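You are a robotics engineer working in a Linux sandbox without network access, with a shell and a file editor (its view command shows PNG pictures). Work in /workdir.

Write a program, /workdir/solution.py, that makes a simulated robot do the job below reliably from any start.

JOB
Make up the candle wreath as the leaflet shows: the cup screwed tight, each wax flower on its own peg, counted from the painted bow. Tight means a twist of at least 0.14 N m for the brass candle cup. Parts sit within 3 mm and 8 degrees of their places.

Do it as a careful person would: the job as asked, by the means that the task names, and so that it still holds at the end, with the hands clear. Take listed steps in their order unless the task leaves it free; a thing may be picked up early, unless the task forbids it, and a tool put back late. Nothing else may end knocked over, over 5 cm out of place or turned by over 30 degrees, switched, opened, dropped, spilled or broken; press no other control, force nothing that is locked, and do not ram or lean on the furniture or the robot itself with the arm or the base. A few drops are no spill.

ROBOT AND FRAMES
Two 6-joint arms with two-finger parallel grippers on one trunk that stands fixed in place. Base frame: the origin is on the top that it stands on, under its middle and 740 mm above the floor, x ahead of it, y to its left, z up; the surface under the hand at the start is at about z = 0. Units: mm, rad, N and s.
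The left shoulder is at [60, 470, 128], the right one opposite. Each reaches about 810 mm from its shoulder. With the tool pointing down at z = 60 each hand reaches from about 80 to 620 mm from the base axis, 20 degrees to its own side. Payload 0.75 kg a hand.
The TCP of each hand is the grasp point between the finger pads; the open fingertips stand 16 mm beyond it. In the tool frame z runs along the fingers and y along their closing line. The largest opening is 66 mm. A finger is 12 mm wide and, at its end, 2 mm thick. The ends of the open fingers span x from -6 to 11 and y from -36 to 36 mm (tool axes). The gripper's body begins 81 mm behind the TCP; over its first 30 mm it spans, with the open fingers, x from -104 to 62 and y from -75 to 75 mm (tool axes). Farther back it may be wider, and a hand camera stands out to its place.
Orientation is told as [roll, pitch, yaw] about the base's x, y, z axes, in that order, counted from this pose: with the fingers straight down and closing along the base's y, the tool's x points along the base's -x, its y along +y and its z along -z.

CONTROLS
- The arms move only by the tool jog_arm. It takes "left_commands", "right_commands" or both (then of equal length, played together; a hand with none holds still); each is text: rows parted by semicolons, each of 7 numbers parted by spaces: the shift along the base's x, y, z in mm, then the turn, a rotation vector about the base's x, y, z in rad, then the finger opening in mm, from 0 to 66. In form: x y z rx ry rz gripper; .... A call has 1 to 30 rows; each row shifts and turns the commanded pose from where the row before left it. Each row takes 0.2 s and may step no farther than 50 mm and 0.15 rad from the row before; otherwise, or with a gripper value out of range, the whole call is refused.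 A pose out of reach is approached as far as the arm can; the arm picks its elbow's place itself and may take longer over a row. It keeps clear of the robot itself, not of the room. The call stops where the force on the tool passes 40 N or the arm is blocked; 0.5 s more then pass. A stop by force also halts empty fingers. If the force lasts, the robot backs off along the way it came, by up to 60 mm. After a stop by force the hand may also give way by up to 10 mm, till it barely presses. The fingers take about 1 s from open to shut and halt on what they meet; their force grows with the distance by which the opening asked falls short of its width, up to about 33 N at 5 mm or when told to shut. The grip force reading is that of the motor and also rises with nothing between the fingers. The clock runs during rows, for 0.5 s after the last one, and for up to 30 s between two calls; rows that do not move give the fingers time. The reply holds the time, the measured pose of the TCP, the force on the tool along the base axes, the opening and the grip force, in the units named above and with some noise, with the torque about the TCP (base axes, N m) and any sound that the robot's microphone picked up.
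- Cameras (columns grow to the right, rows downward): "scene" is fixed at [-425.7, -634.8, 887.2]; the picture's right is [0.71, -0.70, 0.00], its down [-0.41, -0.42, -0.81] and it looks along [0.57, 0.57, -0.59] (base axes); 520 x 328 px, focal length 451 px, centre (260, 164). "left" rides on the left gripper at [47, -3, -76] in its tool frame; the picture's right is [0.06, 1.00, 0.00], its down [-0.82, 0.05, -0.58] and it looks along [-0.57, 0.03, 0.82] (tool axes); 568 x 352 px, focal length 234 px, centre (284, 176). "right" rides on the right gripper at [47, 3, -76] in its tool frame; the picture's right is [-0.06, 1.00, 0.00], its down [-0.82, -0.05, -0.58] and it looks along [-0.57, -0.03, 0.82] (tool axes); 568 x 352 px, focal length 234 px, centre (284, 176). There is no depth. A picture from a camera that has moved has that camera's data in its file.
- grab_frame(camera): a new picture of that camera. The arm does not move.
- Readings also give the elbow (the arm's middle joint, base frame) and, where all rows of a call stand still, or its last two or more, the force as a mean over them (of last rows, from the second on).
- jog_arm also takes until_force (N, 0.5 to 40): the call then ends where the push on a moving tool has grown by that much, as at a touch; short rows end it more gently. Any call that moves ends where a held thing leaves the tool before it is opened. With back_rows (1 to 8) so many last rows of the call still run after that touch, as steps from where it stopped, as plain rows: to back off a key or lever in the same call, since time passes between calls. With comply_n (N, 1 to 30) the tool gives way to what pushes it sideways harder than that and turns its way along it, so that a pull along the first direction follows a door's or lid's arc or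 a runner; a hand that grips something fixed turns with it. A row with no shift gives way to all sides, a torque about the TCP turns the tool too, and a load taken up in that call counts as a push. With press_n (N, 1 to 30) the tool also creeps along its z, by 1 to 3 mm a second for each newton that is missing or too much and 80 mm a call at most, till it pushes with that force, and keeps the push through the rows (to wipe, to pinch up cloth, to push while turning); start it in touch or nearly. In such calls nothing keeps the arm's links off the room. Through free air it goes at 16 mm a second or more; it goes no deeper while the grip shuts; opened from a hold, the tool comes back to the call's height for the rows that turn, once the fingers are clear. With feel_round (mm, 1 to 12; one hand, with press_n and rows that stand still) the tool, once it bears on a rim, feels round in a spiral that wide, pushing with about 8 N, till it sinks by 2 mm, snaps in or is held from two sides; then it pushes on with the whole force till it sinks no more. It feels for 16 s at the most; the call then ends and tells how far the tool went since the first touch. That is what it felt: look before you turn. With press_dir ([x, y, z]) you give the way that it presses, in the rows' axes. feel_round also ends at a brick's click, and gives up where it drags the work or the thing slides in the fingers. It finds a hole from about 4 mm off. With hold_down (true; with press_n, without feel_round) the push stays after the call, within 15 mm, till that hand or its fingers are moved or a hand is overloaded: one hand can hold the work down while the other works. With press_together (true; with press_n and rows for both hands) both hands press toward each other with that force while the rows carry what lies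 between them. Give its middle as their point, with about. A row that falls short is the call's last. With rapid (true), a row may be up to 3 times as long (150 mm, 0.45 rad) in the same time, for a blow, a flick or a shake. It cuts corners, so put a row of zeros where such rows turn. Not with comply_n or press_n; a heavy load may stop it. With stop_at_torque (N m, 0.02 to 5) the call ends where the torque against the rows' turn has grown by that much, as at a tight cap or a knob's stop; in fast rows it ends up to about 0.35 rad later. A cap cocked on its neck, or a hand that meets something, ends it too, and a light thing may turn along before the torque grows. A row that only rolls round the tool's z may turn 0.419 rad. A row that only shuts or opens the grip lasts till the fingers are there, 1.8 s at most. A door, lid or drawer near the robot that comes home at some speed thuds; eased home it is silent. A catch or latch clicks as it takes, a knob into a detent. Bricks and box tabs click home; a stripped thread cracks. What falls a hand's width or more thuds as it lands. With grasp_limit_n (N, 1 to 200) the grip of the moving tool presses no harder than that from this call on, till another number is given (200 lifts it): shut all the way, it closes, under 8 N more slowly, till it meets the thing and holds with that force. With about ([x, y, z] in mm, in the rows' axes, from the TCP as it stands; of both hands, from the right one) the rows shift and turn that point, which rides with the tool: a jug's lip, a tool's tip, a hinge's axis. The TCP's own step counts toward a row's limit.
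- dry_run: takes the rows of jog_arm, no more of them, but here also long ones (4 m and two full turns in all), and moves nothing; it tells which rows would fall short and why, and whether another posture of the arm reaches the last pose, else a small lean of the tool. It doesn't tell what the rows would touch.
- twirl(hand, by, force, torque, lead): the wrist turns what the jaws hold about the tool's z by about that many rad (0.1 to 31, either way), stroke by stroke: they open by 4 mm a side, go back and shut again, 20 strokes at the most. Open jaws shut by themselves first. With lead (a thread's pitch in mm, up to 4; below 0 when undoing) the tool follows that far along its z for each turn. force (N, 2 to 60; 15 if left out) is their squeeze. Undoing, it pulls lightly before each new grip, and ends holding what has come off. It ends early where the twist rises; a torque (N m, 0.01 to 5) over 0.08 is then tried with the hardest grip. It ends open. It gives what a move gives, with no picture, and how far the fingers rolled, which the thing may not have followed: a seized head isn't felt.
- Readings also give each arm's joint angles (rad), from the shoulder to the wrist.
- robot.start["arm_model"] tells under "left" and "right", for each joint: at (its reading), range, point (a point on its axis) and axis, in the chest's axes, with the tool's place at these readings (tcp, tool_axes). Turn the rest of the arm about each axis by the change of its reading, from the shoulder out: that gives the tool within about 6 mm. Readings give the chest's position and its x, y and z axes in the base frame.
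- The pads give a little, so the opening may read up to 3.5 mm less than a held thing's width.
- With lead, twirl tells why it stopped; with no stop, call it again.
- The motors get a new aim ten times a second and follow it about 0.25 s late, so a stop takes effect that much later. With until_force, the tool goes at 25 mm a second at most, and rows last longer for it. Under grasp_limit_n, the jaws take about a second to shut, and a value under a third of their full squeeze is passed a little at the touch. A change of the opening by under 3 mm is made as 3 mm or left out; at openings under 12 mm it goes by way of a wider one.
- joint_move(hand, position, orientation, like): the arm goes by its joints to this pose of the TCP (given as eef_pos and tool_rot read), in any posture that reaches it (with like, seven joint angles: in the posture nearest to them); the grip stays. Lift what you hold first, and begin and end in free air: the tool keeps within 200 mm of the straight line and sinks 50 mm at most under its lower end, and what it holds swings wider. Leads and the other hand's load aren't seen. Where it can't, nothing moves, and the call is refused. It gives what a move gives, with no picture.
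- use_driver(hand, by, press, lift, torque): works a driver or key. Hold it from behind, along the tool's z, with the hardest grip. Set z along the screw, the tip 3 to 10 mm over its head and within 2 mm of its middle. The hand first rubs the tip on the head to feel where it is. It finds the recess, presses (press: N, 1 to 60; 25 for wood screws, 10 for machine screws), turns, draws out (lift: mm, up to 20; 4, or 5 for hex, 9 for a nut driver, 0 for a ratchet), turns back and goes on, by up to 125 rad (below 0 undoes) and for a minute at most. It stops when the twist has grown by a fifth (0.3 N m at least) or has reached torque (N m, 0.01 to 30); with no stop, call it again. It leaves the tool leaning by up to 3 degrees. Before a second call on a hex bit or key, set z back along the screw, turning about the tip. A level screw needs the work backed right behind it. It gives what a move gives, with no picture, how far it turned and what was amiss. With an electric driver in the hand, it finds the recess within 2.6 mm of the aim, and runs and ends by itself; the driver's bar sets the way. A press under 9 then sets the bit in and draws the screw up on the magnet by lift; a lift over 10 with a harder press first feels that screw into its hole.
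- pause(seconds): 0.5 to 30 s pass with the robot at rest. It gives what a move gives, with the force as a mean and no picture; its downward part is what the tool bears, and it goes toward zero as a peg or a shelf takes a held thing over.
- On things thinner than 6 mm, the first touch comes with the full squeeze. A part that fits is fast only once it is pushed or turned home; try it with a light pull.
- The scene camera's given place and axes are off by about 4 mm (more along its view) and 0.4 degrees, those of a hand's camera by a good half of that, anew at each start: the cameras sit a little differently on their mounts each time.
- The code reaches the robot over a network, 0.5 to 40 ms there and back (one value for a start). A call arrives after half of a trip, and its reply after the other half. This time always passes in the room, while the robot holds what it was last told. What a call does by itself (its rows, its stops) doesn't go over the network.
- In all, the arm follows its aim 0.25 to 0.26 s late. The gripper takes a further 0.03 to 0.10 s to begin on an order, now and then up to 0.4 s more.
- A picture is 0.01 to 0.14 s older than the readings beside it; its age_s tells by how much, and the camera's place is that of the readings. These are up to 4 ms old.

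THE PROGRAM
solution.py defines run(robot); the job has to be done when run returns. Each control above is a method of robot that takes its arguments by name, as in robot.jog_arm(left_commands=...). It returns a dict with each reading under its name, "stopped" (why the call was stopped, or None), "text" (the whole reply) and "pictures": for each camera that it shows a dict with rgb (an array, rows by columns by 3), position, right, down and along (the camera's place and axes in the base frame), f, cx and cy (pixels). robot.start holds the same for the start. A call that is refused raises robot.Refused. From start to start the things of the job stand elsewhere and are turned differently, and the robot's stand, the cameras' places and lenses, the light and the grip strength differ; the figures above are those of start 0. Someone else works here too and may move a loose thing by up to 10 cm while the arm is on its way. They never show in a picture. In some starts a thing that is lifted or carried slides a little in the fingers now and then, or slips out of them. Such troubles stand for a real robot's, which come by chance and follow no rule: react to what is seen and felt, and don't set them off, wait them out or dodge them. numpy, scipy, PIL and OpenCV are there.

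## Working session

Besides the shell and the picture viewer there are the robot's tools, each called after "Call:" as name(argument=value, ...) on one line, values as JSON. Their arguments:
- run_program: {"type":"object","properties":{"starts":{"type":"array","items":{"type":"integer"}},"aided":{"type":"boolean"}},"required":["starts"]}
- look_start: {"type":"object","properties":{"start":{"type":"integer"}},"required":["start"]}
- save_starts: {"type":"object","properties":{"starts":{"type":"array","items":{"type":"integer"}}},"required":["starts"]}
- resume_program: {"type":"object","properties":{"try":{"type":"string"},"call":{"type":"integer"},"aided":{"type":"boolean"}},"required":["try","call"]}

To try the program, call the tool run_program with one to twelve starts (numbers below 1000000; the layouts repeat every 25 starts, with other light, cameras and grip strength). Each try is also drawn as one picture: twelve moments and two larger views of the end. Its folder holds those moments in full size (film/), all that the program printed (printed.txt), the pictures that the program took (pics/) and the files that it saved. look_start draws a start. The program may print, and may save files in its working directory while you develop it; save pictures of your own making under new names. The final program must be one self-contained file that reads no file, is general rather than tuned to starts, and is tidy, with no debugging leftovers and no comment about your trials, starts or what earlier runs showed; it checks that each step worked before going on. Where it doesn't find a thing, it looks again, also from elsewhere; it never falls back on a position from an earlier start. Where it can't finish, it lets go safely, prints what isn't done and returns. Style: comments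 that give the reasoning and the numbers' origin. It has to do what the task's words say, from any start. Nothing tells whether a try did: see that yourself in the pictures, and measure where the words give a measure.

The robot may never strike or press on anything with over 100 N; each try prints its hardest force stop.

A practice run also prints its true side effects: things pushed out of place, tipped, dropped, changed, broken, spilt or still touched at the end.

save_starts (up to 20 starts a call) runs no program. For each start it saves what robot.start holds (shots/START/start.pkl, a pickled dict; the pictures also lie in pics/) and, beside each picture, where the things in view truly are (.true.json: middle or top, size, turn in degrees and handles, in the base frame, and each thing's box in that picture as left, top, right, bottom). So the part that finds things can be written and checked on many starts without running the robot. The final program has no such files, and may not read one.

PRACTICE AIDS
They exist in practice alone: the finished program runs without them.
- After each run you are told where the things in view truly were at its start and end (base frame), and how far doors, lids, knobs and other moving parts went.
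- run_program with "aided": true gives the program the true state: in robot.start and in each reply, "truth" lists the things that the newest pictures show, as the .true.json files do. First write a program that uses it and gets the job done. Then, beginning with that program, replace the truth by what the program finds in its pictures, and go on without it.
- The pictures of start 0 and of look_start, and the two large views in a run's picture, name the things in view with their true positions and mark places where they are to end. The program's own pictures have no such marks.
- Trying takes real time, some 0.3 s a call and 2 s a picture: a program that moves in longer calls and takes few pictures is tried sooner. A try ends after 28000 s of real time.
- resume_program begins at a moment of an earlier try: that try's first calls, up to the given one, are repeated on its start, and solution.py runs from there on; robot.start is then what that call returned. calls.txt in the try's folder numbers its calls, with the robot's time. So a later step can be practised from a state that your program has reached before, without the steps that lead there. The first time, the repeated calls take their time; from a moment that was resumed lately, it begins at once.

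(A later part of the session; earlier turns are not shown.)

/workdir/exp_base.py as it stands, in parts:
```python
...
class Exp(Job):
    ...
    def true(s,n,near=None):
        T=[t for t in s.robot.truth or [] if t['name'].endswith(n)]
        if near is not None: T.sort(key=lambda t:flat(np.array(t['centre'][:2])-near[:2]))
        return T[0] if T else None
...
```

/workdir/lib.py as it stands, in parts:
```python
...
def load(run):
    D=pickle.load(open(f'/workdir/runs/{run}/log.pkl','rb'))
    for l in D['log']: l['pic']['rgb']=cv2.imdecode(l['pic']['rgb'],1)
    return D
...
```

```bash
cd /workdir; cat src/e_arm.py src/f_plan.py
```

```text
# ------------------------------------------------------------------ the arms

def finger_points(opening, side):
    """One finger in the tool's frame: a pyramid that widens from its tip."""
    return np.array([(2 + across * (5 + 0.32 * up), side * (opening / 2 + outer * (3 + 0.42 * up)), 16 - up)
                     for up in (0, 5, 10, 15, 20, 26, 32, 40, 50, 62, 75) for across in (-1, 0, 1) for outer in (0, 1)])


# The gripper's body with its camera, and the wrist behind it.
BODY = np.array([(x, side * y, z) for z in (-81, -130) for side in (-1, 1)
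                 for x, y in ((-104, 0), (-104, 35), (-75, 55), (-45, 75), (0, 75), (45, 75), (62, 25), (62, 0))]
                + list(circle(45, -220, 8)))


def hand_points(opening):
    return np.r_[finger_points(opening, 1), finger_points(opening, -1), BODY]


OPEN_HAND = hand_points(66.0)


class Setback(Exception):
    """A step didn't work. The job then makes the hand safe, looks again and tries anew."""


class Load:
    """A part in the fingers, and the seat that it is meant for. It is measured while it still stands:
    that gives its foot in the tool's frame, and the tool's lean at which it is upright."""

    def __init__(self, seat, planned, view, foot):
        self.seat, self.kind, self.planned = seat, seat.kind, planned
        self.lean = yaw_and_lean(view.tool)[1]
        axes = tool_pose([0, 0, 0], 0, self.lean)[:3, :3].T  # on lifting, it lines up with the pads
        self.foot = carry(inverse(view.tool), foot + UP * self.kind.face) - axes[:, 2] * self.kind.face
        self.outline = carry(frame(axes, self.foot), self.kind.outline)
        self.tries = 3  # at its seat, before it is put aside and taken up anew

    def tool_pose(self, foot, yaw):
        pose = tool_pose(foot, yaw, self.lean)
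        return shifted(pose, -pose[:3, :3] @ self.foot)


class Arm:
    """Moves one arm to true poses, allowing for its joints' zeros and friction."""

    # How far each joint trails its command while it turns, in rad (half the dead band at a reversal).
    TRAIL = np.array([0.003, 0.009, 0.006, 0.0012, 0.0028, 0.0025])
    REACH = 600.0  # from shoulder to wrist; the straight arm has 606

    def __init__(self, robot, hand, calibration):
        self.robot, self.hand, self.calibration = robot, hand, calibration
        self.side = 1 if hand == "left" else -1
        self.slots = slice(0, 12) if hand == "left" else slice(12, 24)
        self.link = Linkage(robot.start, hand)
        self.trail = np.zeros(6)
        self.opening = 66.0
        self.load = None
        self.parked = False
        self.take(robot.start)
        self.aim = self.reading[:3, :3]  # the commanded orientation
        self.mount = inverse(self.reading) @ camera_pose(robot.start["pictures"][hand])

    def take(self, reply):
        self.reply = reply
        rotation = Rotation.from_euler("xyz", reply[self.hand + "_tool_rot"]).as_matrix() @ TOOL_DOWN
        self.reading = frame(rotation, reply[self.hand + "_eef_pos"])
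        self.joints = self.link.joints(self.reading)
        self.width = reply[self.hand + "_width"]

    @property
    def zeros(self):
        return self.calibration.state[self.slots][:6]

    @property
    def pose(self):
        return self.link.pose(self.joints + self.zeros)

    @property
    def shape(self):
        hand = hand_points(max(self.width, self.opening))
        return np.r_[hand, self.load.outline] if self.load else hand

    def holds(self, kind):
        """The pads give up to 3.5 mm, and a flower's petals make it a little uneven."""
        return self.opening == 0 and abs(self.width + 1.5 - 2 * kind.radius) < 5

    def lens(self, state):
        """The camera's pose in the tool's frame under a state of the calibration."""
        return nudged(self.mount, state[self.slots][6:])

    def camera(self, joints, state):
        return self.link.pose(joints + state[self.slots][:6]) @ self.lens(state)

    def view(self, picture):
        """A picture from this hand's camera as it stands."""
        view = View(picture, self.camera(self.joints, self.calibration.state))
        view.joints, view.tool = self.joints, self.pose
        return self.masked(view, self.width, 2)

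    def blank(self):
        """A view in the tool's frame, to foresee what a pose will show."""
        view = View(self.robot.start["pictures"][self.hand], self.mount)
        view.tool = np.eye(4)
        return self.masked(view, self.width if self.load else 66, 8)

    def masked(self, view, width, margin):
        for side in (-1, 1):
            view.hide(carry(view.tool, finger_points(width, side)), margin)
        view.between = view.free.copy()  # with the load still in it
        if self.load:
            view.hide(carry(view.tool, self.load.outline), margin + 5)
        return view

    def sight(self, row):
        """The ray through this row of the picture's middle, in the camera's frame."""
        picture = self.robot.start["pictures"][self.hand]
        return np.array([0, (row - picture["cy"]) / picture["f"], 1])

    def lookout(self, pose, target, rise, row):
        """The pose `rise` mm higher, shifted so that the target shows in this row of the picture."""
        camera = shifted(pose, UP * rise) @ self.lens(self.calibration.state)
        ray = camera[:3, :3] @ self.sight(row)
        return shifted(pose, UP * rise + target - camera[:3, 3] - ray * (target[2] - camera[2, 3]) / ray[2])

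    # Paths are straight in (heading, radius, height, yaw less heading, lean) about the shoulder.
    # They then swing round the pedestal and keep the wrist's roll within its range.

    def heading(self, point):
        return np.arctan2(point[1] - self.link.shoulder[1], point[0] - self.link.shoulder[0])

    def polar(self, pose):
        yaw, lean = yaw_and_lean(pose)
        heading = self.heading(pose[:3, 3])
        return np.array([heading, flat(pose[:3, 3] - self.link.shoulder), pose[2, 3], wrap(yaw - heading), lean])

    def within_reach(self, pose, reach=REACH):
        out = about(2, self.heading(pose[:3, 3]))[:, 0]
        for _ in range(4):
            pose = shifted(pose, -out * max(0.0, self.link.stretch(pose) - reach))
        return pose

    def pose_at(self, polar):
        heading, radius, z, yaw, lean = polar
        place = self.link.shoulder * [1, 1, 0] + about(2, heading)[:, 0] * radius + UP * z
        for share in (1, 0.8, 0.6, 0.4, 0.2, 0):  # less lean where the wrist's pitch would end
            pose = self.within_reach(tool_pose(place, heading + yaw, lean * share))
            if self.link.joints(pose)[4] - self.zeros[4] < self.link.high[4] - 0.05:
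                break
        return pose

    def path(self, corners, step=38.0):
        poses = []
        for start, end in zip(corners, corners[1:]):
            heading, radius, z, yaw, lean = end - start
            length = np.linalg.norm([heading * max(start[1], end[1]), radius, z])
            count = int(np.ceil(max(length / step, np.hypot(abs(yaw) + abs(heading), lean) / 0.13) - 0.01))
            poses += [self.pose_at(start + (end - start) * (k + 1) / count) for k in range(count)]
        return poses

    def strain(self, pose):
        """0 for an easy posture; 1 at the edge of what the arm does well."""
        q = self.link.joints(pose)
        return max(0.0, (self.link.stretch(pose) - 555) / 43, (0.6 - q[4]) / 0.3, (q[4] - 1.9) / 0.22,
                   (abs(q[5]) - 2.5) / 0.35, (q[2] - 1.0) / 0.25, (-0.6 - q[1]) / 0.4)

    def points(self, pose, shape):
        """The hand's shape at this pose, with the elbow's corner, which stands out behind the upper arm."""
        q = self.link.joints(pose)
        elbow = self.link.shoulder + about(2, q[0]) @ about(1, q[1] - 0.2) @ UP * 300
        return np.r_[carry(pose, shape), [elbow + [0, 50, 0]]]

    def anchor(self):
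        """Rows only ever add to a command that isn't told. A joint move sets it to a known pose."""
        self.aim, self.trail = self.reading[:3, :3], np.zeros(6)
        self.take(self.robot.joint_move(
            hand=self.hand, position=self.reading[:3, 3].tolist(), like=list(self.reply[self.hand + "_joint angles"]),
            orientation=Rotation.from_matrix(self.aim @ TOOL_DOWN).as_euler("xyz").tolist()))

    def jog(self, rows, **options):
        """Plays rows of shifts and turns. A stop is a setback."""
        counts = [int(max(np.linalg.norm(row[:3]) / 49.5, np.linalg.norm(row[3:]) / 0.148)) + 1 for row in rows]
        rows = [row / count for row, count in zip(rows, counts) for _ in range(count)]
        for first in range(0, len(rows), 30):
            text = "; ".join(" ".join(f"{v:.5f}" for v in (*row, self.opening)) for row in rows[first:first + 30])
            self.take(self.robot.jog_arm(**{self.hand + "_commands": text}, **options))
            for row in rows[first:first + 30]:
                self.aim = turn(row[3:]) @ self.aim
            if self.reply["stopped"]:
                self.trail, self.aim = np.zeros(6), self.reading[:3, :3]  # a stop puts the command where the arm is
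                raise Setback(self.reply["stopped"])

    def drive(self, path):
        """Goes through joint readings. Rows add to the command, which leads each joint by its trail,
        and is tipped against the arm's sag; that tilt turns with the waist, not with the tool."""
        joints, trail, aim, rows = self.joints, self.trail, self.aim, []
        command = self.link.pose(joints + trail)
        sag = about(2, -joints[0]) @ aim @ command[:3, :3].T @ about(2, joints[0])
        for goal in path:
            turning = np.abs(goal - joints) > 0.0005
            trail = np.where(turning, np.sign(goal - joints) * self.TRAIL, trail)
            joints = np.where(turning, goal, joints)
            before, command = frame(aim, command[:3, 3]), self.link.pose(joints + trail)
            aim = about(2, joints[0]) @ sag @ about(2, -joints[0]) @ command[:3, :3]
            rows.append(gap(before, frame(aim, command[:3, 3])))
        self.jog(rows)
        self.trail = np.clip(joints + trail - self.joints, -self.TRAIL, self.TRAIL)

    def follow(self, poses):
        """Goes through true poses and comes to rest."""
        self.drive([self.link.joints(pose) - self.zeros for pose in poses + poses[-1:]] or [self.joints])

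    def move(self, goal):
        self.follow(self.path([self.polar(self.pose), self.polar(goal)], step=20.0))

    def move_over(self, goal, height):
        """Comes to rest that high over the goal, and turned like it to within 1.5 degrees if it can."""
        for _ in range(3):
            self.move(shifted(goal, UP * height))
            if np.linalg.norm(gap(self.pose, goal)[3:]) < 0.026:
                break

    def miss(self, goal, point=(0, 0, 0)):
        return carry(goal, point) - carry(self.pose, point)

    def sidestep(self, shift, point):
        """A row that shifts a point of the tool sideways. The heavy joints stick and jump, so a small
        shift is left to the wrist's light ones."""
        if flat(shift) > 4:
            return np.r_[shift[:2], np.zeros(4)]
        q = self.joints + self.zeros
        used = np.eye(6)[[3 if abs(np.sin(q[4])) > 0.5 else 0, 4]]
        lever = np.array([self.miss(self.link.pose(q + joint * 1e-4), point)[:2] / 1e-4 for joint in used])
        return gap(self.link.pose(self.joints), self.link.pose(self.joints + np.linalg.solve(lever.T, shift[:2]) @ used))

    def press(self, force, rows, step=np.zeros(6), **options):
        """Creeps down until it pushes with that force, and makes a step meanwhile. Returns how far it sank."""
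        height, joints = self.pose[2, 3], self.joints
        self.jog([step] + [np.zeros(6)] * (rows - 1), press_n=force, press_dir=[0, 0, -1], **options)
        self.trail = np.where(np.abs(self.joints - joints) > 0.002, np.sign(self.joints - joints) * self.TRAIL, self.trail)
        return height - self.pose[2, 3]

    def lower(self, goal, point, until):
        """Steers a point of the tool down to `until` mm over its goal, or till it bears. Returns its height.
        Joints that keep turning one way trail evenly, so corrections on the way down hold to half a mm."""
        idle = 0
        while idle < 8 and (miss := self.miss(goal, point))[2] < -until:
            rows = int(np.clip((-miss[2] - until) / 2.5, 1, 4))  # about 2 mm for each
            idle = idle + rows if self.press(3, rows, self.sidestep(0.8 * miss, point)) < 0.4 else 0
        return -self.miss(goal, point)[2]

    def bear(self, force):
        """Presses down until it sinks no more."""
        for _ in range(6):
            if self.press(force, 6) < 0.6:
                break

    def feel(self):
        """Feels round for a bore. Finding it ends the call with a stop."""
        with suppress(Setback):
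            self.press(8, 5, feel_round=4)

    def roll(self, angle):
        """A row that turns the last joint alone, clockwise as the tool sees it."""
        return np.r_[0, 0, 0, self.aim[:, 2] * angle]

    @property
    def twist(self):
        """The last joint's torque, its own friction included."""
        return -float(self.reading[:3, 2] @ self.reply[self.hand + "_wrist_torque"])

    def grip(self, opening):
        self.opening = opening
        self.jog([np.zeros(6)])


# ------------------------------------------------------------------ planning

LEANS = (0.0, 0.15, -0.15, 0.3, -0.3, 0.45, -0.45)
LOOK_RISE = 58.0  # from this far above a place the fingertips and load clear a rose even if the arm sags
STROKE = 2.6  # the wrist rolls from this far back to this far forward
HOPELESS = 20.0  # a cost from which on a plan isn't tried


def route(room, arm, goal):
    """Poses that take the hand's shape to the goal: up, across and down, drawn in or raised if need be."""
    start, end = arm.polar(arm.pose), arm.polar(goal)
    posts, shape = room.posts(), arm.shape
    floor = max(room.cruise - (shape @ pose[2, :3]).min() for pose in (arm.pose, goal))
    best = None
    for rise, inner, outer in ((0, 0, 900), (0, 300, 900), (0, 0, 480), (50, 300, 420), (100, 330, 360), (160, 360, 360)):
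        corners = [start]
        for corner, order in ((start, 1), (end, -1)):
            raised = np.r_[corner[:2], max(corner[2], floor), corner[3:]]
            drawn = np.r_[corner[0], np.clip(corner[1], inner, outer), raised[2] + rise, corner[3:]]
            corners += [raised, drawn][::order]
        between = arm.path(corners[1:])
        room_left = min([min(room.clearance(arm.points(pose, shape), posts), (1.3 - arm.strain(pose)) * 100)
                         for pose in between], default=np.inf)
        if best is None or room_left > best[0] + 3:
            best = room_left, corners + [end]
        if room_left > 10:
            break
    return arm.path(best[1])


def stance(room, arm, foot, kind, lean, thing):
    """The yaw at which this arm best takes up or sets down a part at `foot`, which is that of
    `thing`, a loose part or a seat. Returns its cost and the yaw."""
    shape, posts = hand_points(kind.opening if isinstance(thing, Part) else kind.release), room.posts(thing)
    posts = posts[np.hypot(*(posts[:, :2] - foot[:2]).T) - posts[:, 2] < 260]
    yaws = sorted(np.linspace(-2.7, 2.7, 55), key=lambda yaw: abs(yaw - room.swing))
    if thing is CUP_SEAT:  # upright, and wound back for the first stroke
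        yaws = [STROKE] if lean == 0 else []
    best = (np.inf, 0.0)
    for yaw in yaws:
        cost = 0.2 * abs(yaw - room.swing) + 8 * lean**2
        if cost >= best[0]:
            break
        pose = tool_pose(foot + UP * kind.grip, arm.heading(foot) + yaw, lean)
        looks = [arm.lookout(pose, foot, rise, row) for rise, row in ((LOOK_RISE, 35), (90, 85))]
        strain = max(arm.strain(pose), arm.strain(looks[0]) - 0.3)
        if strain < 1 and (cost := cost + 4 * strain**2) < best[0]:
            room_left = min(room.clearance(arm.points(each, shape), posts) for each in [pose] + looks)
            best = min(best, (cost + max(0.0, 8 - room_left) ** 2 / 4, arm.heading(foot) + yaw))
    return best


def free_spot(room, kind, users):
    """The bare place on the table that suits these (arm, lean) best."""
    posts = room.posts()
    spots = [np.array([x, y, 0.0]) for x in range(100, 520, 25) for y in range(-350, 375, 25)]
    spots = [spot for spot in spots if room.clearance(spot[None] - UP * 60, posts) > kind.radius + 35]
    spots.sort(key=lambda spot: sum((flat(spot - arm.link.shoulder) - 400) ** 2 for arm, _ in users))
    return min(spots[:24:2], key=lambda spot: sum(stance(room, arm, spot, kind, lean, Part(kind, spot))[0] for arm, lean in users))
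```

```bash
cd /workdir; cat src/g_job.py
```

```text
# ------------------------------------------------------------------ looking

class Lookout:
    """Keeps the room's map and the arms' calibration up to date, and takes the hands about."""

    # Looks at the left half of the table as (x, y, z, yaw); together they cover the arm's reach.
    TABLE_LOOKS = ((180, 30, 260, 0.2), (130, 220, 320, -0.3), (300, 380, 320, 1.15), (300, 380, 260, 0.15))

    def __init__(self, robot):
        self.robot = robot
        self.calibration = Calibration()
        self.arms = [Arm(robot, hand, self.calibration) for hand in HANDS]
        self.room = Room()
        self.surveys = dict.fromkeys(self.arms, 0)

    def note(self, *words):
        pass

    def look(self, arm):
        return arm.view(self.robot.grab_frame(camera=arm.hand)["pictures"][arm.hand])

    def travel(self, arm, goal):
        for other in self.arms:
            if other is not arm:
                self.park(other)
        if arm.parked:
            arm.anchor()
        arm.parked = False
        arm.follow(route(self.room, arm, goal))

    def park(self, arm):
        if not arm.parked:
            arm.follow(route(self.room, arm, tool_pose([300, 440 * arm.side, 260], 0)))
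            arm.parked = True

    def glance(self):
        """Finds the leaflet and the board roughly with the scene camera, past the parked arms."""
        for arm in self.arms:
            self.park(arm)
        picture = self.robot.grab_frame(camera="scene")["pictures"]["scene"]
        view = View(picture, camera_pose(picture))
        if self.room.leaflet is None:
            self.room.leaflet, _ = find_leaflet(view, (500, 100, 0), (160, 320, 0.2))
        place, agreement, _ = find_board(view, self.room, (300, 100, 0), (300, 400, np.pi))
        self.room.board = level_pose(*place, BOARD_TOP)
        self.note("glance", place, agreement)

    def poses_over(self, arm, point, leans, distances):
        """Safe poses that have this point in the middle of the picture, or in the strip over a load."""
        posts, ray = self.room.posts(), arm.sight(55) * 1.3 if arm.load else UP
        for yaw, lean, distance in itertools.product(np.linspace(-2.6, 2.6, 9), leans, distances):
            pose = tool_pose([0, 0, 0], arm.heading(point) + yaw, lean + 0.3 * bool(arm.load))
            pose = shifted(pose, point - carry(pose @ arm.mount, ray * distance))
            pose = shifted(pose, UP * max(0, self.room.cruise + 19 - carry(pose, arm.shape)[:, 2].min()))
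            pose = arm.within_reach(pose, 575)
            # Before calibration the hand may be 30 mm from where it is read.
            if arm.strain(pose) < 0.7 and self.room.clearance(arm.points(pose, arm.shape), posts) > 30:
                yield pose

    def board_poses(self, arm, leans, distances):
        """Poses over the board, each with the view that it would give and the pegs in that."""
        view = arm.blank()
        for pose in self.poses_over(arm, self.room.board[:3, 3], leans, distances):
            view.pose, view.joints = pose @ arm.mount, arm.link.joints(pose) - arm.zeros
            numbers = np.flatnonzero(view.sample(view.free, carry(self.room.board, PEG_MIDDLES)[None])[0] > 0.9)
            if len(numbers) > (3 if arm.load else 5):
                yield pose, view, numbers

    def calibration_poses(self, arm):
        """The five poses from which the pegs tell most about this arm."""
        options = [(pose, self.calibration.information(arm, view, numbers))
                   for pose, view, numbers in self.board_poses(arm, (-0.6, -0.3, 0, 0.3), (210, 280, 360))]
        known, chosen = np.linalg.inv(self.calibration.spread), []
        while options and len(chosen) < 5:
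            pose, information = options.pop(np.argmax([np.linalg.slogdet(known + option[1])[1] for option in options]))
            known = known + information
            chosen.append(pose)
        return sorted(chosen, key=lambda pose: arm.polar(pose)[3])

    def learn(self, arm, view):
        """Improves the calibration from the pegs in this view. True if they fitted."""
        # 48 mm allow for the uncalibrated hand; less than half a peg's pitch of yaw keeps the count right.
        place, agreement, share = find_board(view, self.room, self.calibration.state[24:], (48, 48, 0.1))
        learnt = self.calibration.learn(arm, view, *find_pegs(view, carry(level_pose(*place, BOARD_TOP), PEG_MIDDLES), 18))
        self.note("learn", (place - self.calibration.state[24:]) * [1, 1, 57], agreement, share, learnt)
        self.room.board = level_pose(*self.calibration.state[24:], BOARD_TOP)
        return learnt

    def calibrate(self, arm, excused):
        """True if all but `excused` of five looks agree. One that shows too few pegs agrees if the garland does."""
        views, odd = [], []
        for pose in self.calibration_poses(arm):
            self.travel(arm, pose)
            views.append(self.look(arm))
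            if not self.learn(arm, views[-1]):
                odd.append(views[-1])
        for view in views:
            view.pose = arm.camera(view.joints, self.calibration.state)
        fits = [find_board(view, self.room, self.calibration.state[24:], (24, 24, 0)) for view in odd]
        if len(odd) > 1 + excused or sum(agreement < 0.5 or flat(place - self.calibration.state[24:]) > 7
                                         for place, agreement, _ in fits) > excused:
            return False
        for view in views:
            self.notice(view)
        self.survey(arm, learning=True)
        return True

    def prepare(self):
        """Both arms are measured against the one board, so if that is moved meanwhile, all is done anew."""
        for attempt in range(6):
            with suppress(Setback):
                self.room.loose = []
                self.calibration.begin(np.zeros(3))
                self.glance()
                self.calibration.begin(place_of(self.room.board))
                if all(self.calibrate(arm, attempt // 2) for arm in self.arms):
                    return self.hunt(KINDS)
        raise Setback("the board's pegs don't show well enough")

    def notice(self, view):
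        """Brings the map of the loose parts up to date from a view. Closer views count for more."""
        room, free, seen = self.room, view.free, []
        fitted = [view.shape(seat.kind.outline + room.foot(seat), 3) for seat in room.fitted]
        unhidden = free * ~np.any(fitted + [leaflet_shape(view, room)], axis=0)
        table, unclaimed = ~view.shape(carry(room.board, circle(BOARD_RADIUS - 2))), unhidden.copy()
        for kind in KINDS:
            view.free = unclaimed * table
            feet = [foot for foot in find_parts(view, kind, 0.0) if room.on_table(foot)]
            view.free = unclaimed
            if room.missing(kind) and room.handled or any(part.kind is kind and part.foot[2] > 0 for part in room.loose):
                feet += [foot for foot in find_parts(view, kind, BOARD_TOP) if flat(foot - room.board[:3, 3]) < BOARD_RADIUS - 5]
            for foot in feet:
                seen.append(self.enter(kind, foot, view.scale(foot)))
                view.hide(kind.outline + foot, 0)
        view.free = unhidden
        for part in room.loose:
            if part not in seen and plain_sight(view, part.foot, 0.75) and view.share(part.kind.outline + part.foot) > 0.9:
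                part.credit -= view.scale(part.foot)
        room.loose = [part for part in room.loose if part.credit > 0]
        view.free = free

    def enter(self, kind, foot, weight):
        part = next((part for part in self.room.loose if part.kind is kind and flat(part.foot - foot) < 35), None)
        if part is None:
            self.room.loose.append(part := Part(kind, foot, 0.0))
        if weight > 0.7 * part.credit or flat(part.foot - foot) > 12:
            part.foot = foot
        part.credit = min(1.2, part.credit + weight)
        return part

    def survey(self, arm, learning=False):
        """Looks over this arm's half of the table, each time from somewhere else."""
        swing = (0.0, 0.6, -0.6)[self.surveys[arm] % 3]
        self.surveys[arm] += 1
        arm.opening = 66.0
        for x, y, z, yaw in self.TABLE_LOOKS:
            pose = tool_pose([x + 90 * abs(swing), (y + 90 * swing) * arm.side, z], (yaw + swing) * arm.side, -0.3)
            if self.room.clearance(arm.points(pose, OPEN_HAND), self.room.posts()) > 15 and arm.strain(pose) < 1.3:
                self.travel(arm, pose)
                view = self.look(arm)
                if learning:
                    self.learn(arm, view)
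                self.notice(view)

    def looker(self, point):
        """The arm that best looks at a point; the one that is out already is preferred."""
        arm = min(self.arms, key=lambda arm: flat(point - arm.link.shoulder) + 100 * arm.parked + 150 * bool(arm.load))
        arm.opening = 0.0 if arm.load else 66.0
        return arm

    def search(self, point):
        """Looks round a place from two sides."""
        arm = self.looker(point)
        poses = list(self.poses_over(arm, point, (-0.4,), (290,)))
        for pose in poses[len(poses) // 4::len(poses) // 2 + 1]:
            self.travel(arm, pose)
            self.notice(self.look(arm))

    def hunt(self, kinds):
        """Looks for what is missing of these kinds. Before the leaflet a pale part shows only from right above."""
        for across in (-110, 110):
            if any(map(self.room.missing, kinds)):
                self.search(carry(self.room.leaflet, (-50, across, 0)))
        for arm in sorted(self.arms, key=lambda arm: arm.parked):
            if any(map(self.room.missing, kinds)):
                self.survey(arm)

    def review(self, swing=0.0):
        """Finds the board anew, wherever it has got to, and returns a view of it. Only the bow
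        tells one peg from the next, so a view without the bow doesn't count."""
        room = self.room
        for attempt in range(8):
            middle = room.board[:3, 3]
            arm = self.looker(middle)
            yaw = arm.polar(arm.pose)[3] + swing + min(attempt, 1)
            options = [(len(numbers) + 4 * view.share(carry(room.board, BOW)) - view.slant(middle)
                        - (0.3 + attempt + swing) * abs(wrap(arm.polar(pose)[3] - yaw)), pose)
                       for pose, view, numbers in self.board_poses(arm, (-0.45, -0.3, 0), (290,))]
            if options:
                self.travel(arm, max(options, key=lambda option: option[0])[1])
                view = self.look(arm)
                place, agreement, share = find_board(view, room, place_of(room.board), (120, 120, np.pi))
                bow = view.sample(view.bow() * view.free, carry(level_pose(*place, BOARD_TOP), BOW)[None]).mean()
                self.note("review", place * [1, 1, 57.3], agreement, share, bow)
                if agreement > 0.5 and share > 0.35:
                    room.board = level_pose(*place[:2], place[2] if bow > 0.45 else place_of(room.board)[2], BOARD_TOP)
                    if bow > 0.45 and share > (0.5 if arm.load else 0.9 - 0.05 * attempt):
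                        self.notice(view)
                        return view
                    continue
            self.glance()
        raise Setback("the board isn't to be found")
```

```bash
cd /workdir; cat src/h_work.py
```

```text
# ------------------------------------------------------------------ the job

class Job(Lookout):
    def __init__(self, robot):
        super().__init__(robot)
        self.users = list(itertools.product(self.arms, LEANS))
        self.tight = False
        self.wound = 0.0  # how far the cup has been turned on its thread, in rad
        self.idling = []  # the wrist's torque while the cup ran freely
        self.setbacks = dict.fromkeys(SEATS, 0)
        self.failed = []  # the (seat, (arm, lean)) with which a part couldn't be taken up
        self.scene = None  # where the last step was made

    # ---- taking up

    def straddle(self, arm, kind, foot, yaw, lean, rise):
        """Brings the open fingers down on either side of a part."""
        grasp = tool_pose(foot + UP * kind.grip, yaw, lean)
        arm.move_over(grasp, rise)
        height = arm.lower(grasp, (0, 0, 0), 1.2)
        self.note("straddle", -arm.miss(grasp), gap(arm.pose, grasp)[3:] * 57)
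        if height > 6:  # the table may be met that much early; a part's top is higher
            raise Setback(f"the fingers met something on their way down to the {kind.name}")

    def shut(self, arm, kind):
        arm.grip(0)
        if not arm.holds(kind):
            arm.grip(kind.opening)
            raise Setback(f"the fingers didn't close on the {kind.name}")

    def pick(self, arm, part, lean, seat):
        room, kind = self.room, part.kind
        arm.opening = kind.opening
        # The first look is from a height that is safe whatever has been moved, the second from close by.
        for rise, row in ((room.cruise + 16 - kind.grip, 85), (LOOK_RISE + 4 * (kind is CANDLE), 65)):
            foot = part.foot
            cost, yaw = stance(room, arm, foot, kind, lean, part)
            if cost > HOPELESS:
                raise Setback(f"there is no room round the {kind.name}")
            self.travel(arm, arm.lookout(tool_pose(foot + UP * kind.grip, yaw, lean), foot + UP * kind.face, rise, row))
            above = self.look(arm)
            self.notice(above)
            seen, agreement = measure_part(above, kind, part.foot)
            self.note("above", cost, part.foot - foot, part.credit, agreement)
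            if flat(part.foot - foot) > 15 or agreement < 0.5:
                raise Setback(f"the {kind.name} isn't where it was")
        foot = seen
        self.straddle(arm, kind, foot, yaw, lean, rise)

        # The arm's height may be a few mm out. Two sights from different sides tell by how much;
        # after that, one slanting sight tells where the shut fingers have pushed the part.
        beside = self.look(arm)
        seeming, agreement = (measure_in_depth if kind.rims else measure_part)(beside, kind, foot)
        if not kind.rims:
            slopes = [ray / ray[2] for ray in (foot + UP * kind.face - view.pose[:3, 3] for view in (above, beside))]
            apart = slopes[1] - slopes[0]
            seeming = foot + slopes[0] * np.clip((foot - seeming) @ apart / (apart @ apart), -6, 6)
        self.note("beside", seeming - foot, agreement)
        if agreement < 0.45:
            raise Setback(f"the {kind.name} isn't between the fingers")
        height = foot[2] + (seeming[2] - foot[2]) * (1.0 if kind.rims else 0.6)  # a flower's is only good to 2 mm
        arm.lower(tool_pose(np.r_[seeming[:2], height + kind.grip], yaw, lean), (0, 0, 0), 3.0)
        self.shut(arm, kind)
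        held = self.look(arm)
        seeming, agreement = measure_part(held, kind, seeming)
        arm.load = Load(seat, lean, held, np.r_[seeming[:2], height])
        self.note("held", arm.load.foot, agreement, arm.width)
        room.loose, room.handled = [other for other in room.loose if other is not part], True

    def placing_costs(self, seat):
        """For each (arm, lean) the cost of setting the part down, and the cost from which on it is better
        handed over by way of the table: a second grasp is worth avoiding, but not at any price."""
        costs = {user: stance(self.room, user[0], self.room.foot(seat), seat.kind, user[1], seat)[0] for user in self.users}
        return costs, min(costs.values()) + 3

    def fetch(self, seat):
        """Takes up a part for this seat."""
        room, kind = self.room, seat.kind
        if not any(part.kind is kind for part in room.loose):
            self.hunt([kind])
        parts = sorted((part for part in room.loose if part.kind is kind), key=lambda part: -part.credit)[:room.wanted(kind)]
        if not parts:
            raise Setback(f"no {kind.name} is in sight")
        placing, relay = self.placing_costs(seat)
        cost, part, (arm, lean) = min(((stance(room, user[0], part.foot, kind, user[1], part)[0] + min(placing[user], relay)
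                                        + 2 * self.failed.count((seat, user)), part, user)
                                       for part in parts for user in self.users), key=lambda plan: plan[0])
        self.note("PLAN", seat.name, arm.hand, lean, cost, "direct" if placing[arm, lean] <= relay else "relay")
        self.scene = part.foot
        if cost > HOPELESS:
            raise Setback(f"no hand can take the {kind.name} to its seat")
        self.failed.append((seat, (arm, lean)))
        self.pick(arm, part, lean, seat)
        self.failed.pop()

    # ---- setting down

    def bring(self, arm, foot, thing, rise):
        """Takes the load over a place so that the camera sees that past it. Returns the view and the yaw."""
        load = arm.load
        cost, yaw = stance(self.room, arm, foot, load.kind, load.planned, thing)
        if cost > HOPELESS:
            raise Setback(f"there is no room to set the {load.kind.name} down")
        target, row = (self.room.board[:3, 3] + UP * CUP.height, 50) if thing in (RING_SEAT, CANDLE_SEAT) else (foot, 35)
        self.travel(arm, arm.lookout(load.tool_pose(foot, yaw), target, rise, row))
        return self.look(arm), yaw

    def check_load(self, arm, view):
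        """One picture can't tell which way a load has slid, so it is then put aside and taken up anew.
        The garland behind it can fake a slide, so that is believed three times at most."""
        load, free = arm.load, view.free
        foot, view.free = carry(view.tool, load.foot), view.between
        seen, agreement = measure_part(view, load.kind, foot)
        view.free = free
        self.note("slide", (seen - foot) @ view.tool[:3, :3], agreement, arm.width)
        if (flat(seen - foot) > 3.5 or agreement < 0.35) and self.setbacks[load.seat] < 3:
            load.tries = 0
            raise Setback(f"the {load.kind.name} has slid in the fingers")

    def set_down(self, arm, foot, yaw, entry, rise):
        """Lowers the load onto a place until it bears. Returns how high its foot is over the place."""
        goal, point = arm.load.tool_pose(foot, yaw), arm.load.foot
        arm.move_over(goal, rise)
        arm.lower(goal, point, entry + 1)  # from there on a correction would drag the work
        self.note("hover", -arm.miss(goal, point), gap(arm.pose, goal)[3:] * 57)
        arm.bear(3)
        self.note("down", -arm.miss(goal, point))
        height = -arm.miss(goal, point)[2]
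        if entry == CANDLE_SEAT.entry and 7 < height < 17:  # through the ring, but on the cup's rim
            arm.feel()
        if entry == PEG_HEIGHT and height > 2.5:  # a flower that is a little aslant sticks on its peg
            arm.bear(7)
        self.note("firm", -arm.miss(goal, point))
        if not arm.holds(arm.load.kind):
            raise Setback(f"the {arm.load.kind.name} has slipped out")
        return -arm.miss(goal, point)[2]

    def let_go(self, arm):
        kind, arm.load = arm.load.kind, None
        arm.grip(kind.release)

    def put_aside(self, arm, taker):
        """Stands the load on a bare place, where `taker` (arm, lean) can take it up."""
        kind = arm.load.kind
        part = Part(kind, free_spot(self.room, kind, [(arm, arm.load.planned), taker]))
        view, yaw = self.bring(arm, part.foot, part, self.room.cruise)
        self.notice(view)
        if self.room.clearance(part.foot[None], self.room.posts()) < kind.radius + 20:
            raise Setback("the bare place has been taken")
        self.set_down(arm, part.foot, yaw, 2, 50)
        self.let_go(arm)
        self.room.loose.append(part)

    def place(self, arm, seat):
        room, kind = self.room, seat.kind
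        foot, rise = room.foot(seat), LOOK_RISE + 4 if seat is not CUP_SEAT else 45
        for _ in range(3):
            view, yaw = self.bring(arm, foot, seat, rise)
            self.check_load(arm, view)
            place, agreement, share = find_board(view, room, place_of(room.board), (24, 24, 0))
            self.note("board", place - place_of(room.board), agreement, share)
            before, foot = foot, find_seat(view, level_pose(*place, BOARD_TOP), seat) if agreement > 0.4 else None
            if foot is None:
                raise Setback("the board isn't where it was")
            self.note("seat", foot - before)
            room.board = shifted(room.board, foot - room.foot(seat))
            if flat(foot - before) < 6:
                break
        # Where it bears on a rim instead of going in, it is lifted and tried a little to each side.
        for offset in [np.zeros(3), np.zeros(3), *circle(1.8, 0, 6)[[0, 3, 1, 4, 2, 5]]]:
            height = self.set_down(arm, foot + offset, yaw, seat.entry, rise)
            if height < -8:
                raise Setback("the board isn't where it was")
            if height < 3.5:
                break
            rise = seat.entry + 25
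        else:
            arm.load.tries = 0
            raise Setback(f"the {kind.name} didn't go down onto its seat")
        room.fitted.append(seat)
        if seat is CUP_SEAT:
            arm.load, self.wound = None, 0.0
            self.screw(arm, holding=True)
        else:
            self.let_go(arm)

    def deliver(self, arm):
        """Takes the load to its seat, or else to where it can be taken there from."""
        load = arm.load
        placing, relay = self.placing_costs(load.seat)
        self.scene = self.room.foot(load.seat)
        if load.tries and placing[arm, load.planned] <= relay:
            load.tries -= 1
            self.place(arm, load.seat)
            self.inspect()
        else:
            self.put_aside(arm, min(placing, key=placing.get))

    # ---- screwing

    def regrip(self, arm, roll):
        """Lets go of the cup, winds the wrist back to `roll` and takes the cup again where it now stands."""
        foot = self.room.board[:3, 3] + UP * max(0.0, CUP_SEAT.place[2] - self.wound / (2 * np.pi))  # 1 mm a turn
        yaw = arm.heading(foot) - roll
        arm.grip(66)
        if flat(arm.pose[:3, 3] - foot) < 15:
            arm.move(shifted(arm.pose, UP * 30))
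        else:
            self.travel(arm, tool_pose(foot + UP * (CUP.grip + 30), yaw))
        arm.move_over(tool_pose(foot + UP * CUP.grip, yaw), 30)
        seen, agreement = measure_part(self.look(arm), CUP, foot)
        self.note("regrip", seen - foot, agreement)
        if agreement < 0.9:
            raise Setback("the cup isn't where it was")
        self.room.board = shifted(self.room.board, seen - foot)
        self.straddle(arm, CUP, seen, yaw, 0, 30)
        self.shut(arm, CUP)

    def stroke(self, arm):
        """Turns the cup on as far as the wrist goes. True if it meets resistance before that.
        A light push keeps the board from turning along."""
        while (left := STROKE - arm.joints[5]) > 0.1:
            step = 0.145 if self.wound < 22 else 0.06  # slowly over the last of the thread's four turns
            before = arm.joints[5]
            try:
                arm.jog([arm.roll(step)] * min(18, round(left / step)), press_n=4, press_dir=[0, 0, -1], stop_at_torque=0.08)
                self.idling.append(arm.twist)
            except Setback:
                return True
            finally:
                self.wound += arm.joints[5] - before
        return False

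    def tighten(self, arm):
        """Turns on in small steps, bearing down on the board, until the twist is well over what is asked.
        The reading scatters by 0.04 N m, so three in a row are averaged."""
        twists = []
        arm.press(6, 6, hold_down=True)
        for _ in range(20):
            arm.press(6, 4, arm.roll(0.025), hold_down=True)
            twists.append(arm.twist - np.median(self.idling or [0.1]))
            self.note("tighten", arm.joints[5], twists[-1], arm.pose[2, 3])
            if len(twists) > 2 and np.mean(twists[-3:]) > 0.22:
                return arm.pose[2, 3] > BOARD_TOP + 18  # fingertips that rub on the board would add to the twist
        return False

    def screw(self, arm, holding):
        for _ in range(8):
            if not holding:
                self.regrip(arm, -STROKE)
            resisted, holding = self.stroke(arm), False
            self.note("stroke", self.wound, resisted, arm.pose[:3, 3] - self.room.board[:3, 3], np.array(self.idling[-2:]))
            if resisted:
                self.regrip(arm, -1.0)
                self.tight = self.tighten(arm)
                if self.tight:
                    return arm.grip(66)
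        raise Setback("the cup doesn't get tight")

    # ---- checking and going on

    def sits(self, view, seat):
        """False if the view shows that this part isn't on its seat. From this far, 6.5 mm can be told."""
        room, foot = self.room, self.room.foot(seat)
        if {CUP_SEAT: RING_SEAT, RING_SEAT: CANDLE_SEAT}.get(seat) in room.fitted or view.share(seat.kind.outline + foot) < 0.8:
            return True
        seen, agreement = measure_part(view, seat.kind, foot)
        self.note("inspect", seat.name, seen - foot, agreement)
        return agreement > 0.45 and flat(seen - foot) < 6.5

    def inspect(self):
        """Checks the fitted parts. One that two views miss on its seat counts as loose again."""
        room = self.room
        doubted = room.fitted
        for swing in (0.0, 1.5):
            view = self.review(swing)
            doubted = [seat for seat in doubted if not self.sits(view, seat)]
            if not doubted:
                return
        room.fitted = [seat for seat in room.fitted if seat not in doubted]
        self.tight &= CUP_SEAT in room.fitted
        self.notice(view)
        raise Setback("not on its seat: " + ", ".join(seat.name for seat in doubted))

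    def next_seat(self):
        """The leaflet's order; of the flowers, those far from the arms first, while there is most room."""
        for stage in ([CUP_SEAT], PEG_SEATS, [RING_SEAT], [CANDLE_SEAT]):
            left = [seat for seat in stage if seat not in self.room.fitted or seat is CUP_SEAT and not self.tight]
            if left:
                return max(left, key=lambda seat: (-self.setbacks[seat], min(
                    flat(self.room.foot(seat) - arm.link.shoulder) for arm in self.arms)))

    def recover(self):
        """After a setback: lets go of what isn't a load, and looks at what has become of things."""
        for arm in self.arms:
            if arm.load and not arm.holds(arm.load.kind):
                arm.load, self.scene = None, arm.pose[:3, 3] * [1, 1, 0]
            if arm.opening == 0 and not arm.load:
                arm.grip(min(66.0, arm.width + 12))
        if self.scene is not None and flat(self.scene - self.room.board[:3, 3]) > BOARD_RADIUS:
            self.search(self.scene)
        self.scene = None
        self.inspect()

    def work(self):
        self.prepare()
        self.note('map',[(p.kind.name,p.foot[:2].round(),round(p.credit,1)) for p in self.room.loose])
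        troubled = False
        for _ in range(120):
            holder = next((arm for arm in self.arms if arm.load), None)
            seat = holder.load.seat if holder else self.next_seat()
            if seat is None or self.setbacks[seat] > 7:
                return
            self.room.swing = (0.0, 0.0, 1.2, -1.2)[self.setbacks[seat] % 4]
            try:
                if troubled:
                    self.recover()
                elif holder:
                    self.deliver(holder)
                elif seat in self.room.fitted:
                    placing, _ = self.placing_costs(seat)
                    self.screw(min(placing, key=placing.get)[0], holding=False)
                else:
                    self.fetch(seat)
                troubled = False
            except (Setback, self.robot.Refused) as setback:
                self.note("SETBACK", setback)
                print(f"{seat.name}: {setback}")
                self.setbacks[seat] += 1
                troubled = True

    def finish(self):
        """Stands down whatever is still held, takes the hands away and tells what isn't done."""
        for arm in self.arms:
            for _ in range(3):
                with suppress(Setback, self.robot.Refused):
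                    if arm.load and arm.holds(arm.load.kind):
                        self.put_aside(arm, (arm, arm.load.planned))
                    if arm.opening == 0:
                        arm.load = None
                        arm.grip(min(66.0, arm.width + 12))
                    self.park(arm)
        undone = [seat.name for seat in SEATS if seat not in self.room.fitted] + ["the cup's tightening"] * (not self.tight)
        print("Not done: " + "; ".join(undone) if undone else "The wreath is made up.")


def run(robot):
    job = Job(robot)
    try:
        job.work()
    except (Setback, robot.Refused) as trouble:
        print(trouble)
    job.finish()
```

```bash
cd /workdir; cat exp_base.py exp.py ed.py lib.py mk.sh brief.sh; cat stat.py; mv stat.py setstat.py
```

```text
import pickle, traceback, sys
np.set_printoptions(precision=2,suppress=True,linewidth=190,threshold=100000)
class Spy:
    def __init__(s,robot): s.r=robot; s.start=robot.start; s.Refused=robot.Refused; s.truth=robot.start.get('truth'); s.n=0; s.t=0; s.known={}; s.pic=None
    def __getattr__(s,name):
        def call(**kw):
            r=getattr(s.r,name)(**kw); s.n+=1; s.t=r.get('t',s.t)
            if name=='grab_frame': s.truth=r.get('truth'); s.pic=r['pictures'][kw['camera']]
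            else:
                odd=[l for l in r['text'].split('\n') if not l.startswith(('t:','left_','right_','chest','left joints','right joints','every row'))]
                if odd or r['stopped']: LOG.write(f"   # {s.n} {name} {r.get('t')} {r['stopped']} {odd}\n")
            return r
        return call
def true_leaflet(T):
    t=[t for t in T if 'leaflet' in t['name']]
    if not t: return None
    t=t[0]; P=level_pose(*t['centre'][:2],np.radians(t['yaw']+90)); return shifted(P,-96*P[:3,0])
def true_board(T):
    t=[t for t in T if 'board' in t['name']]
    return np.r_[t[0]['centre'][:2],np.radians(t[0]['yaw']-90)] if t else None
def true_kind(t):
    for k in KINDS[::-1]:
        if t['name'].endswith(k.name): return k
def fmt(w):
    return f'{w:.2f}' if isinstance(w,(float,np.floating)) else str(w)
class Exp(Job):
    def __init__(s,robot):
        Job.__init__(s,Spy(robot)); s.log=[]; s.tag=''
    def note(s,*w):
        LOG.write(f'{s.robot.n:4d} {s.robot.t:6.1f} v{len(s.log)-1} '+' '.join(map(fmt,w))+'\n'); LOG.flush()
        if s.log: s.log[-1]['tag']+=' '+str(w[0])
        if w[0] in ('stroke','regrip','tighten') and AIDED:
            a=[a for a in s.arms if not a.parked][0]
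            if w[0]!='regrip': s.robot.grab_frame(camera=a.hand)
            s.tell('cup','board')
        if w[0] in ('hover','slide','held','firm') and AIDED and any(a.load for a in s.arms):
            a=[a for a in s.arms if a.load][0]
            if w[0] in('hover','firm'): s.robot.grab_frame(camera=a.hand)
            s.judge(a)
    def judge(s,a):
        k=a.load.kind; p=carry(a.pose,a.load.foot); t=s.true(k.name,p); b=true_board(s.robot.truth)
        if t is None or b is None: return
        c=np.array(t['centre']); d=min([c-carry(level_pose(*b,20),q.place) for q in SEATS if q.kind is k],key=flat)
        LOG.write(f"          truth: off seat {d[:2]} foot z {t['foot_top_z'][0]} (est {p[2]:.1f}) tilt {t['tilt']} board {b*[1,1,57.3]} F {a.reply[a.hand+'_force']}\n")
    def record(s,hand,**kw):
        p=dict(s.robot.pic); p['rgb']=cv2.imencode('.png',np.asarray(p['rgb']))[1]
        s.log.append(dict(tag=s.tag,hand=hand,pic=p,truth=s.robot.truth,state=s.calibration.state.copy(),t=s.robot.t,n=s.robot.n,board=s.room.board,leaflet=s.room.leaflet,
            fitted=[SEATS.index(q) for q in s.room.fitted],loose=[(q.kind.name,q.foot,q.credit) for q in s.room.loose],**kw))
    def look(s,arm):
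        v=Job.look(s,arm); L=arm.load
        s.record(arm.hand,joints=arm.joints.copy(),width=arm.width,pose=v.pose.copy(),tool=arm.pose,reading=arm.reading.copy(),angles=arm.reply[arm.hand+'_joint angles'],load=L and dict(kind=L.kind.name,foot=L.foot,lean=L.lean,outline=L.outline)); return v
    def glance(s):
        try: Job.glance(s)
        finally: s.record('scene')
    def true(s,n,near=None):
        T=[t for t in s.robot.truth or [] if t['name'].endswith(n)]
        if near is not None: T.sort(key=lambda t:flat(np.array(t['centre'][:2])-near[:2]))
        return T[0] if T else None
    def show(s,a,*msg):
        s.note(*msg,'p',a.pose[:3,3],'q6',a.joints[5],'F',a.reply[a.hand+'_force'],'M',a.reply[a.hand+'_wrist_torque'],'w',a.width,a.reply[a.hand+'_grasp_force'])
    def tell(s,*names,near=None):
        T=[(n,s.true(n,near)) for n in names]
        LOG.write('          truth '+' '.join(f"{n} {t['centre']} yaw {t['yaw']} tilt {t['tilt']} z {t['foot_top_z'][0]}" for n,t in T if t)+'\n')
def run(robot):
    global LOG,AIDED
    LOG=open('log.txt','w'); AIDED='truth' in robot.start
    x=Exp(robot)
    try: experiment(x)
    except Exception: traceback.print_exc(file=sys.stdout)
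    LOG.close()
    pickle.dump(dict(start=robot.start,log=x.log,extra=getattr(x,'extra',None),state=x.calibration.state,spread=x.calibration.spread),open('log.pkl','wb'))
TRACE=False
_jog=Arm.jog
def traced(a,rows,**o):
    q0=a.joints.copy(); pt=a.load.foot if a.load else np.zeros(3); p0=carry(a.pose,pt)
    try: _jog(a,rows,**o)
    finally: LOG.write(f"      j{len(rows):2d} {o.get('press_n','-')} asked {np.round(np.sum(rows,0)[:3],1)} got {np.round(carry(a.pose,pt)-p0,1)} z {carry(a.pose,pt)[2]:.1f} dq {np.round((a.joints-q0)*1e3).astype(int)} F {np.round(a.reply[a.hand+'_force']).astype(int)} w {a.width}\n")
Arm.jog=traced
def verdict(x):
    a=x.looker(x.room.board[:3,3]); x.review(); T=x.robot.truth; b=true_board(T); out=[]
    for seat in SEATS:
        f=carry(level_pose(*b,20),seat.place); t=x.true(seat.kind.name,f)
        if t is None: out.append((99,99,99,seat.name)); continue
        z={CUP_SEAT:20,RING_SEAT:46,CANDLE_SEAT:34.5}.get(seat,20)
        out.append((flat(np.array(t['centre'])-f),abs(t['foot_top_z'][0]-z),t['tilt'],seat.name))
    m=np.max([o[:3] for o in out],0); s=f"VERDICT off {m[0]:.1f} z {m[1]:.1f} tilt {m[2]:.0f} "+str([o[3] for o in out if o[0]>2.5 or o[1]>1.5 or o[2]>4][:3])
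    print(s); LOG.write(s+'\n')
def experiment(x):
    x.work()
    if AIDED: verdict(x)
    x.finish()
def sub(f,a,b,n=1):
    f='/workdir/'+f; s=open(f).read(); assert s.count(a)>=1,(f,a); open(f,'w').write(s.replace(a,b) if n==0 else s.replace(a,b,n))
def cut(f,a,b,new=''):
    """replaces from the start of a up to the start of b"""
    f='/workdir/'+f; s=open(f).read(); i=s.index(a); k=s.index(b,i+1) if b else len(s); open(f,'w').write(s[:i]+new+s[k:])
import glob,pickle,time,sys
exec(''.join(open(f).read() for f in sorted(glob.glob('/workdir/src/*.py'))))
from mont import mont
np.set_printoptions(precision=2,suppress=True,linewidth=190)
def true_leaflet(T):
    t=[t for t in T if 'leaflet' in t['name']]
    if not t: return None
    t=t[0]; P=level_pose(*t['centre'][:2],np.radians(t['yaw']+90)); return shifted(P,-96*P[:3,0])
def true_board(T):
    t=[t for t in T if 'board' in t['name']]
    return np.r_[t[0]['centre'][:2],np.radians(t[0]['yaw']-90)] if t else None
def load(run):
    D=pickle.load(open(f'/workdir/runs/{run}/log.pkl','rb'))
    for l in D['log']: l['pic']['rgb']=cv2.imdecode(l['pic']['rgb'],1)
    return D
def true_kind(t):
    for k in KINDS[::-1]:
        if t['name'].endswith(k.name): return k
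class Fake:
    def __init__(s,start): s.start=start
def job_of(D):
    j=Job(Fake(D['start'])); j.calibration.state=D['state']; j.calibration.spread=D['spread']; return j
def view_of(j,l,final=True):
    if l['hand']=='scene': return View(l['pic'],camera_pose(l['pic']))
    a=j.arms[HANDS.index(l['hand'])]; a.width=l['width']; a.joints=l['joints']
    j.calibration.state=l['state']; v=a.view(l['pic'])
    if not final: v.pose=l['pose']
    if l.get('load') and final: v.hide(carry(v.tool,l['load']['outline']),7)
    return v
import io,contextlib,os
def recal(D):
    """job with calibration against the true board"""
    j=job_of(D); old=D['state'].copy(); O=[]
    for l in D['log']:
        if l['tag'] in('calibrate','survey'):
            v=view_of(j,l); O.append((l,v,*find_pegs(v,level_pose(*old[24:],20),8)))
    c=j.calibration; c.__init__(); tb=true_board(D['log'][0]['truth']); c.state=old.copy(); c.state[24:]=tb; c.spread[24:,24:]=np.diag([.3,.3,.005])**2
    with contextlib.redirect_stdout(io.StringIO()):
        for l,v,n,px in O: c.learn(j.arms[HANDS.index(l['hand'])],v,n,px)
    j.room.board=level_pose(*tb,20)
    for l in D['log']:
        if true_leaflet(l['truth']) is not None: j.room.leaflet=true_leaflet(l['truth'])
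    return j
def runs(pat): return [os.path.basename(r) for r in sorted(glob.glob('/workdir/runs/'+pat))]
def bgr(l): return cv2.cvtColor(l['pic']['rgb'],cv2.COLOR_RGB2BGR)
def pics(run,idx,out='v/a.png',cols=3,crop=None,scale=1):
    D=load(run); L=D['log']
    I=[bgr(L[i]) if crop is None else bgr(L[i])[crop[0]:crop[1],crop[2]:crop[3]] for i in idx]
    mont(I,out,cols,scale,labels=[f"{i} {L[i]['tag']}" for i in idx])
cat src/*.py exp_base.py exp.py > solution.py
# brief.sh run from to
awk "/$2/,/${3:-NEVER}/" runs/$1/log.txt | grep -vE "^      j|above|board \[.*\] 0\.[0-9]+ 0\.[0-9]+$" | sed -E 's/^ *[0-9]+ +[0-9.]+ v[0-9]+ //; s/ board \[[^]]*\] F.*//; s/ +/ /g; s/truth: off seat/T/g; s/foot z/z/g; s/\[ /[/g; s/ \]/]/g; s/([0-9]\.[0-9])[0-9]/\1/g' | awk '/PLAN/{printf "\n%s\n",$0;next}{printf "%s | ",$0}'
import re,sys,glob
import numpy as np
for f in sorted(glob.glob(f'runs/{sys.argv[1]}*/log.txt')):
    L=open(f).read().split('\n'); out=[]; cur=None
    for l in L:
        m=re.search(r'PLAN (\w+)',l)
        if m: cur=[m[1][:3],[]]; out.append(cur)
        m=re.search(r' (down|firm) \[(.*?)\]',l)
        if m and cur:
            z=float(m[2].split()[2])
            if m[1]=='down': d=z
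            else: cur[1].append(f'{d:.0f}' if abs(d-z)<1 else f'{d:.0f}>{z:.0f}')
    print(f.split('/')[1],' '.join(f"{n}:{','.join(h)}" for n,h in out))
```

```bash
cd /workdir; python3 - <<'E'
import json,glob,collections
for s in (0,8,20):
    f=glob.glob(f'shots/{s}/pics/*scene*.true.json')[0]
    T=json.load(open(f)); T=T if isinstance(T,list) else T.get('things',T)
    print(s,[t['name'] for t in T])
E
cat t40.py; cat t42.py | head -30
```

```text
0 ['wreath board', 'wreath rose', 'wreath succulent', 'wreath peony', 'wreath daisy', 'wreath succulent', 'wreath rose', 'wreath blossom', 'wreath succulent', 'wreath peony', 'pillar candle', 'china drip ring', 'brass candle cup', 'candle wreath leaflet']
8 ['wreath board', 'wreath rose', 'wreath succulent', 'wreath peony', 'wreath daisy', 'wreath succulent', 'wreath rose', 'wreath blossom', 'wreath succulent', 'wreath peony', 'pillar candle', 'china drip ring', 'brass candle cup', 'candle wreath leaflet', 'tall upright', 'short upright']
20 ['wreath board', 'wreath rose', 'wreath succulent', 'wreath peony', 'wreath daisy', 'wreath succulent', 'wreath rose', 'wreath blossom', 'wreath succulent', 'wreath peony', 'pillar candle', 'china drip ring', 'brass candle cup', 'candle wreath leaflet']
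from lib import *
from collections import Counter
import multiprocessing as mp
def one(run):
    D=load(run); j=job_of(D); hit=Counter(); miss=Counter(); out=[]
    known={}
    for i,l in enumerate(D['log']):
        if l['hand']=='scene' or i<4 or not l['truth']: continue
        if any(w in l['tag'] for w in ('slide','held','beside','regrip')): continue
        j.room=Room(); j.room.board=l['board']; j.room.leaflet=l['leaflet']; j.room.fitted=[SEATS[k] for k in l['fitted']]; j.room.handled=i>25
        v=view_of(j,l); j.notice(v)
        T=[(true_kind(t),np.r_[t['centre'][:2],t['foot_top_z'][0]]) for t in l['truth'] if true_kind(t)]
        for p in j.room.loose:
            if not any(k is p.kind and flat(f-p.foot)<26 and abs(f[2]-p.foot[2])<12 for k,f in T): out.append(f'  FALSE {run} {i} {p.kind.name} {p.foot.round()}')
        lf=leaflet_shape(v,j.room); v.free=v.free*~lf
        for k,f in T:
            if f[2]<2 and plain_sight(v,f) and v.share(k.outline*[1.3,1.3,1]+f)>0.95:
                ok=any(p.kind is k and flat(f-p.foot)<26 for p in j.room.loose); hit[k.name]+=ok; miss[k.name]+=not ok
                if not ok: out.append(f'  miss {run} {i} {k.name} sc {v.scale(f):.2f} sl {v.slant(f):.2f}')
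    return hit,miss,out
if __name__=='__main__':
    cv2.setNumThreads(1)
    R=mp.Pool(2).map(one,runs(sys.argv[1]),1)
    print(sum((r[0] for r in R),Counter()),'\n',sum((r[1] for r in R),Counter()))
    open('/tmp/t40.txt','w').write('\n'.join(o for r in R for o in r[2]))
from lib import *
for run in runs('02[67]*'):
    D=load(run); j=job_of(D); L=D['log']
    tl=[true_leaflet(l['truth']) for l in L[:30] if true_leaflet(l['truth']) is not None][0]; tb=true_board(L[0]['truth'])
    off=np.r_[D['state'][24:26]-tb[:2],0]; want=place_of(tl)+off
    g=[l for l in L if l['leaflet'] is not None][0]['leaflet']; R=[]
    for i,l in enumerate(L[:18]):
        if l['hand']=='scene' or 'learn' not in l['tag']: continue
        l['state']=D['state']; v=view_of(j,l)
        p,s=find_leaflet(v,place_of(g),(48,48,0.1)); R.append((s,*((place_of(p)-want)*[1,1,57])))
    R=np.array(sorted(R,reverse=True))
    print(run,'scene err',((place_of(g)-want)*[1,1,57]).round(),' best',*[f'{r[0]:.2f}:{r[1:].round()}' for r in R[:4]])
```

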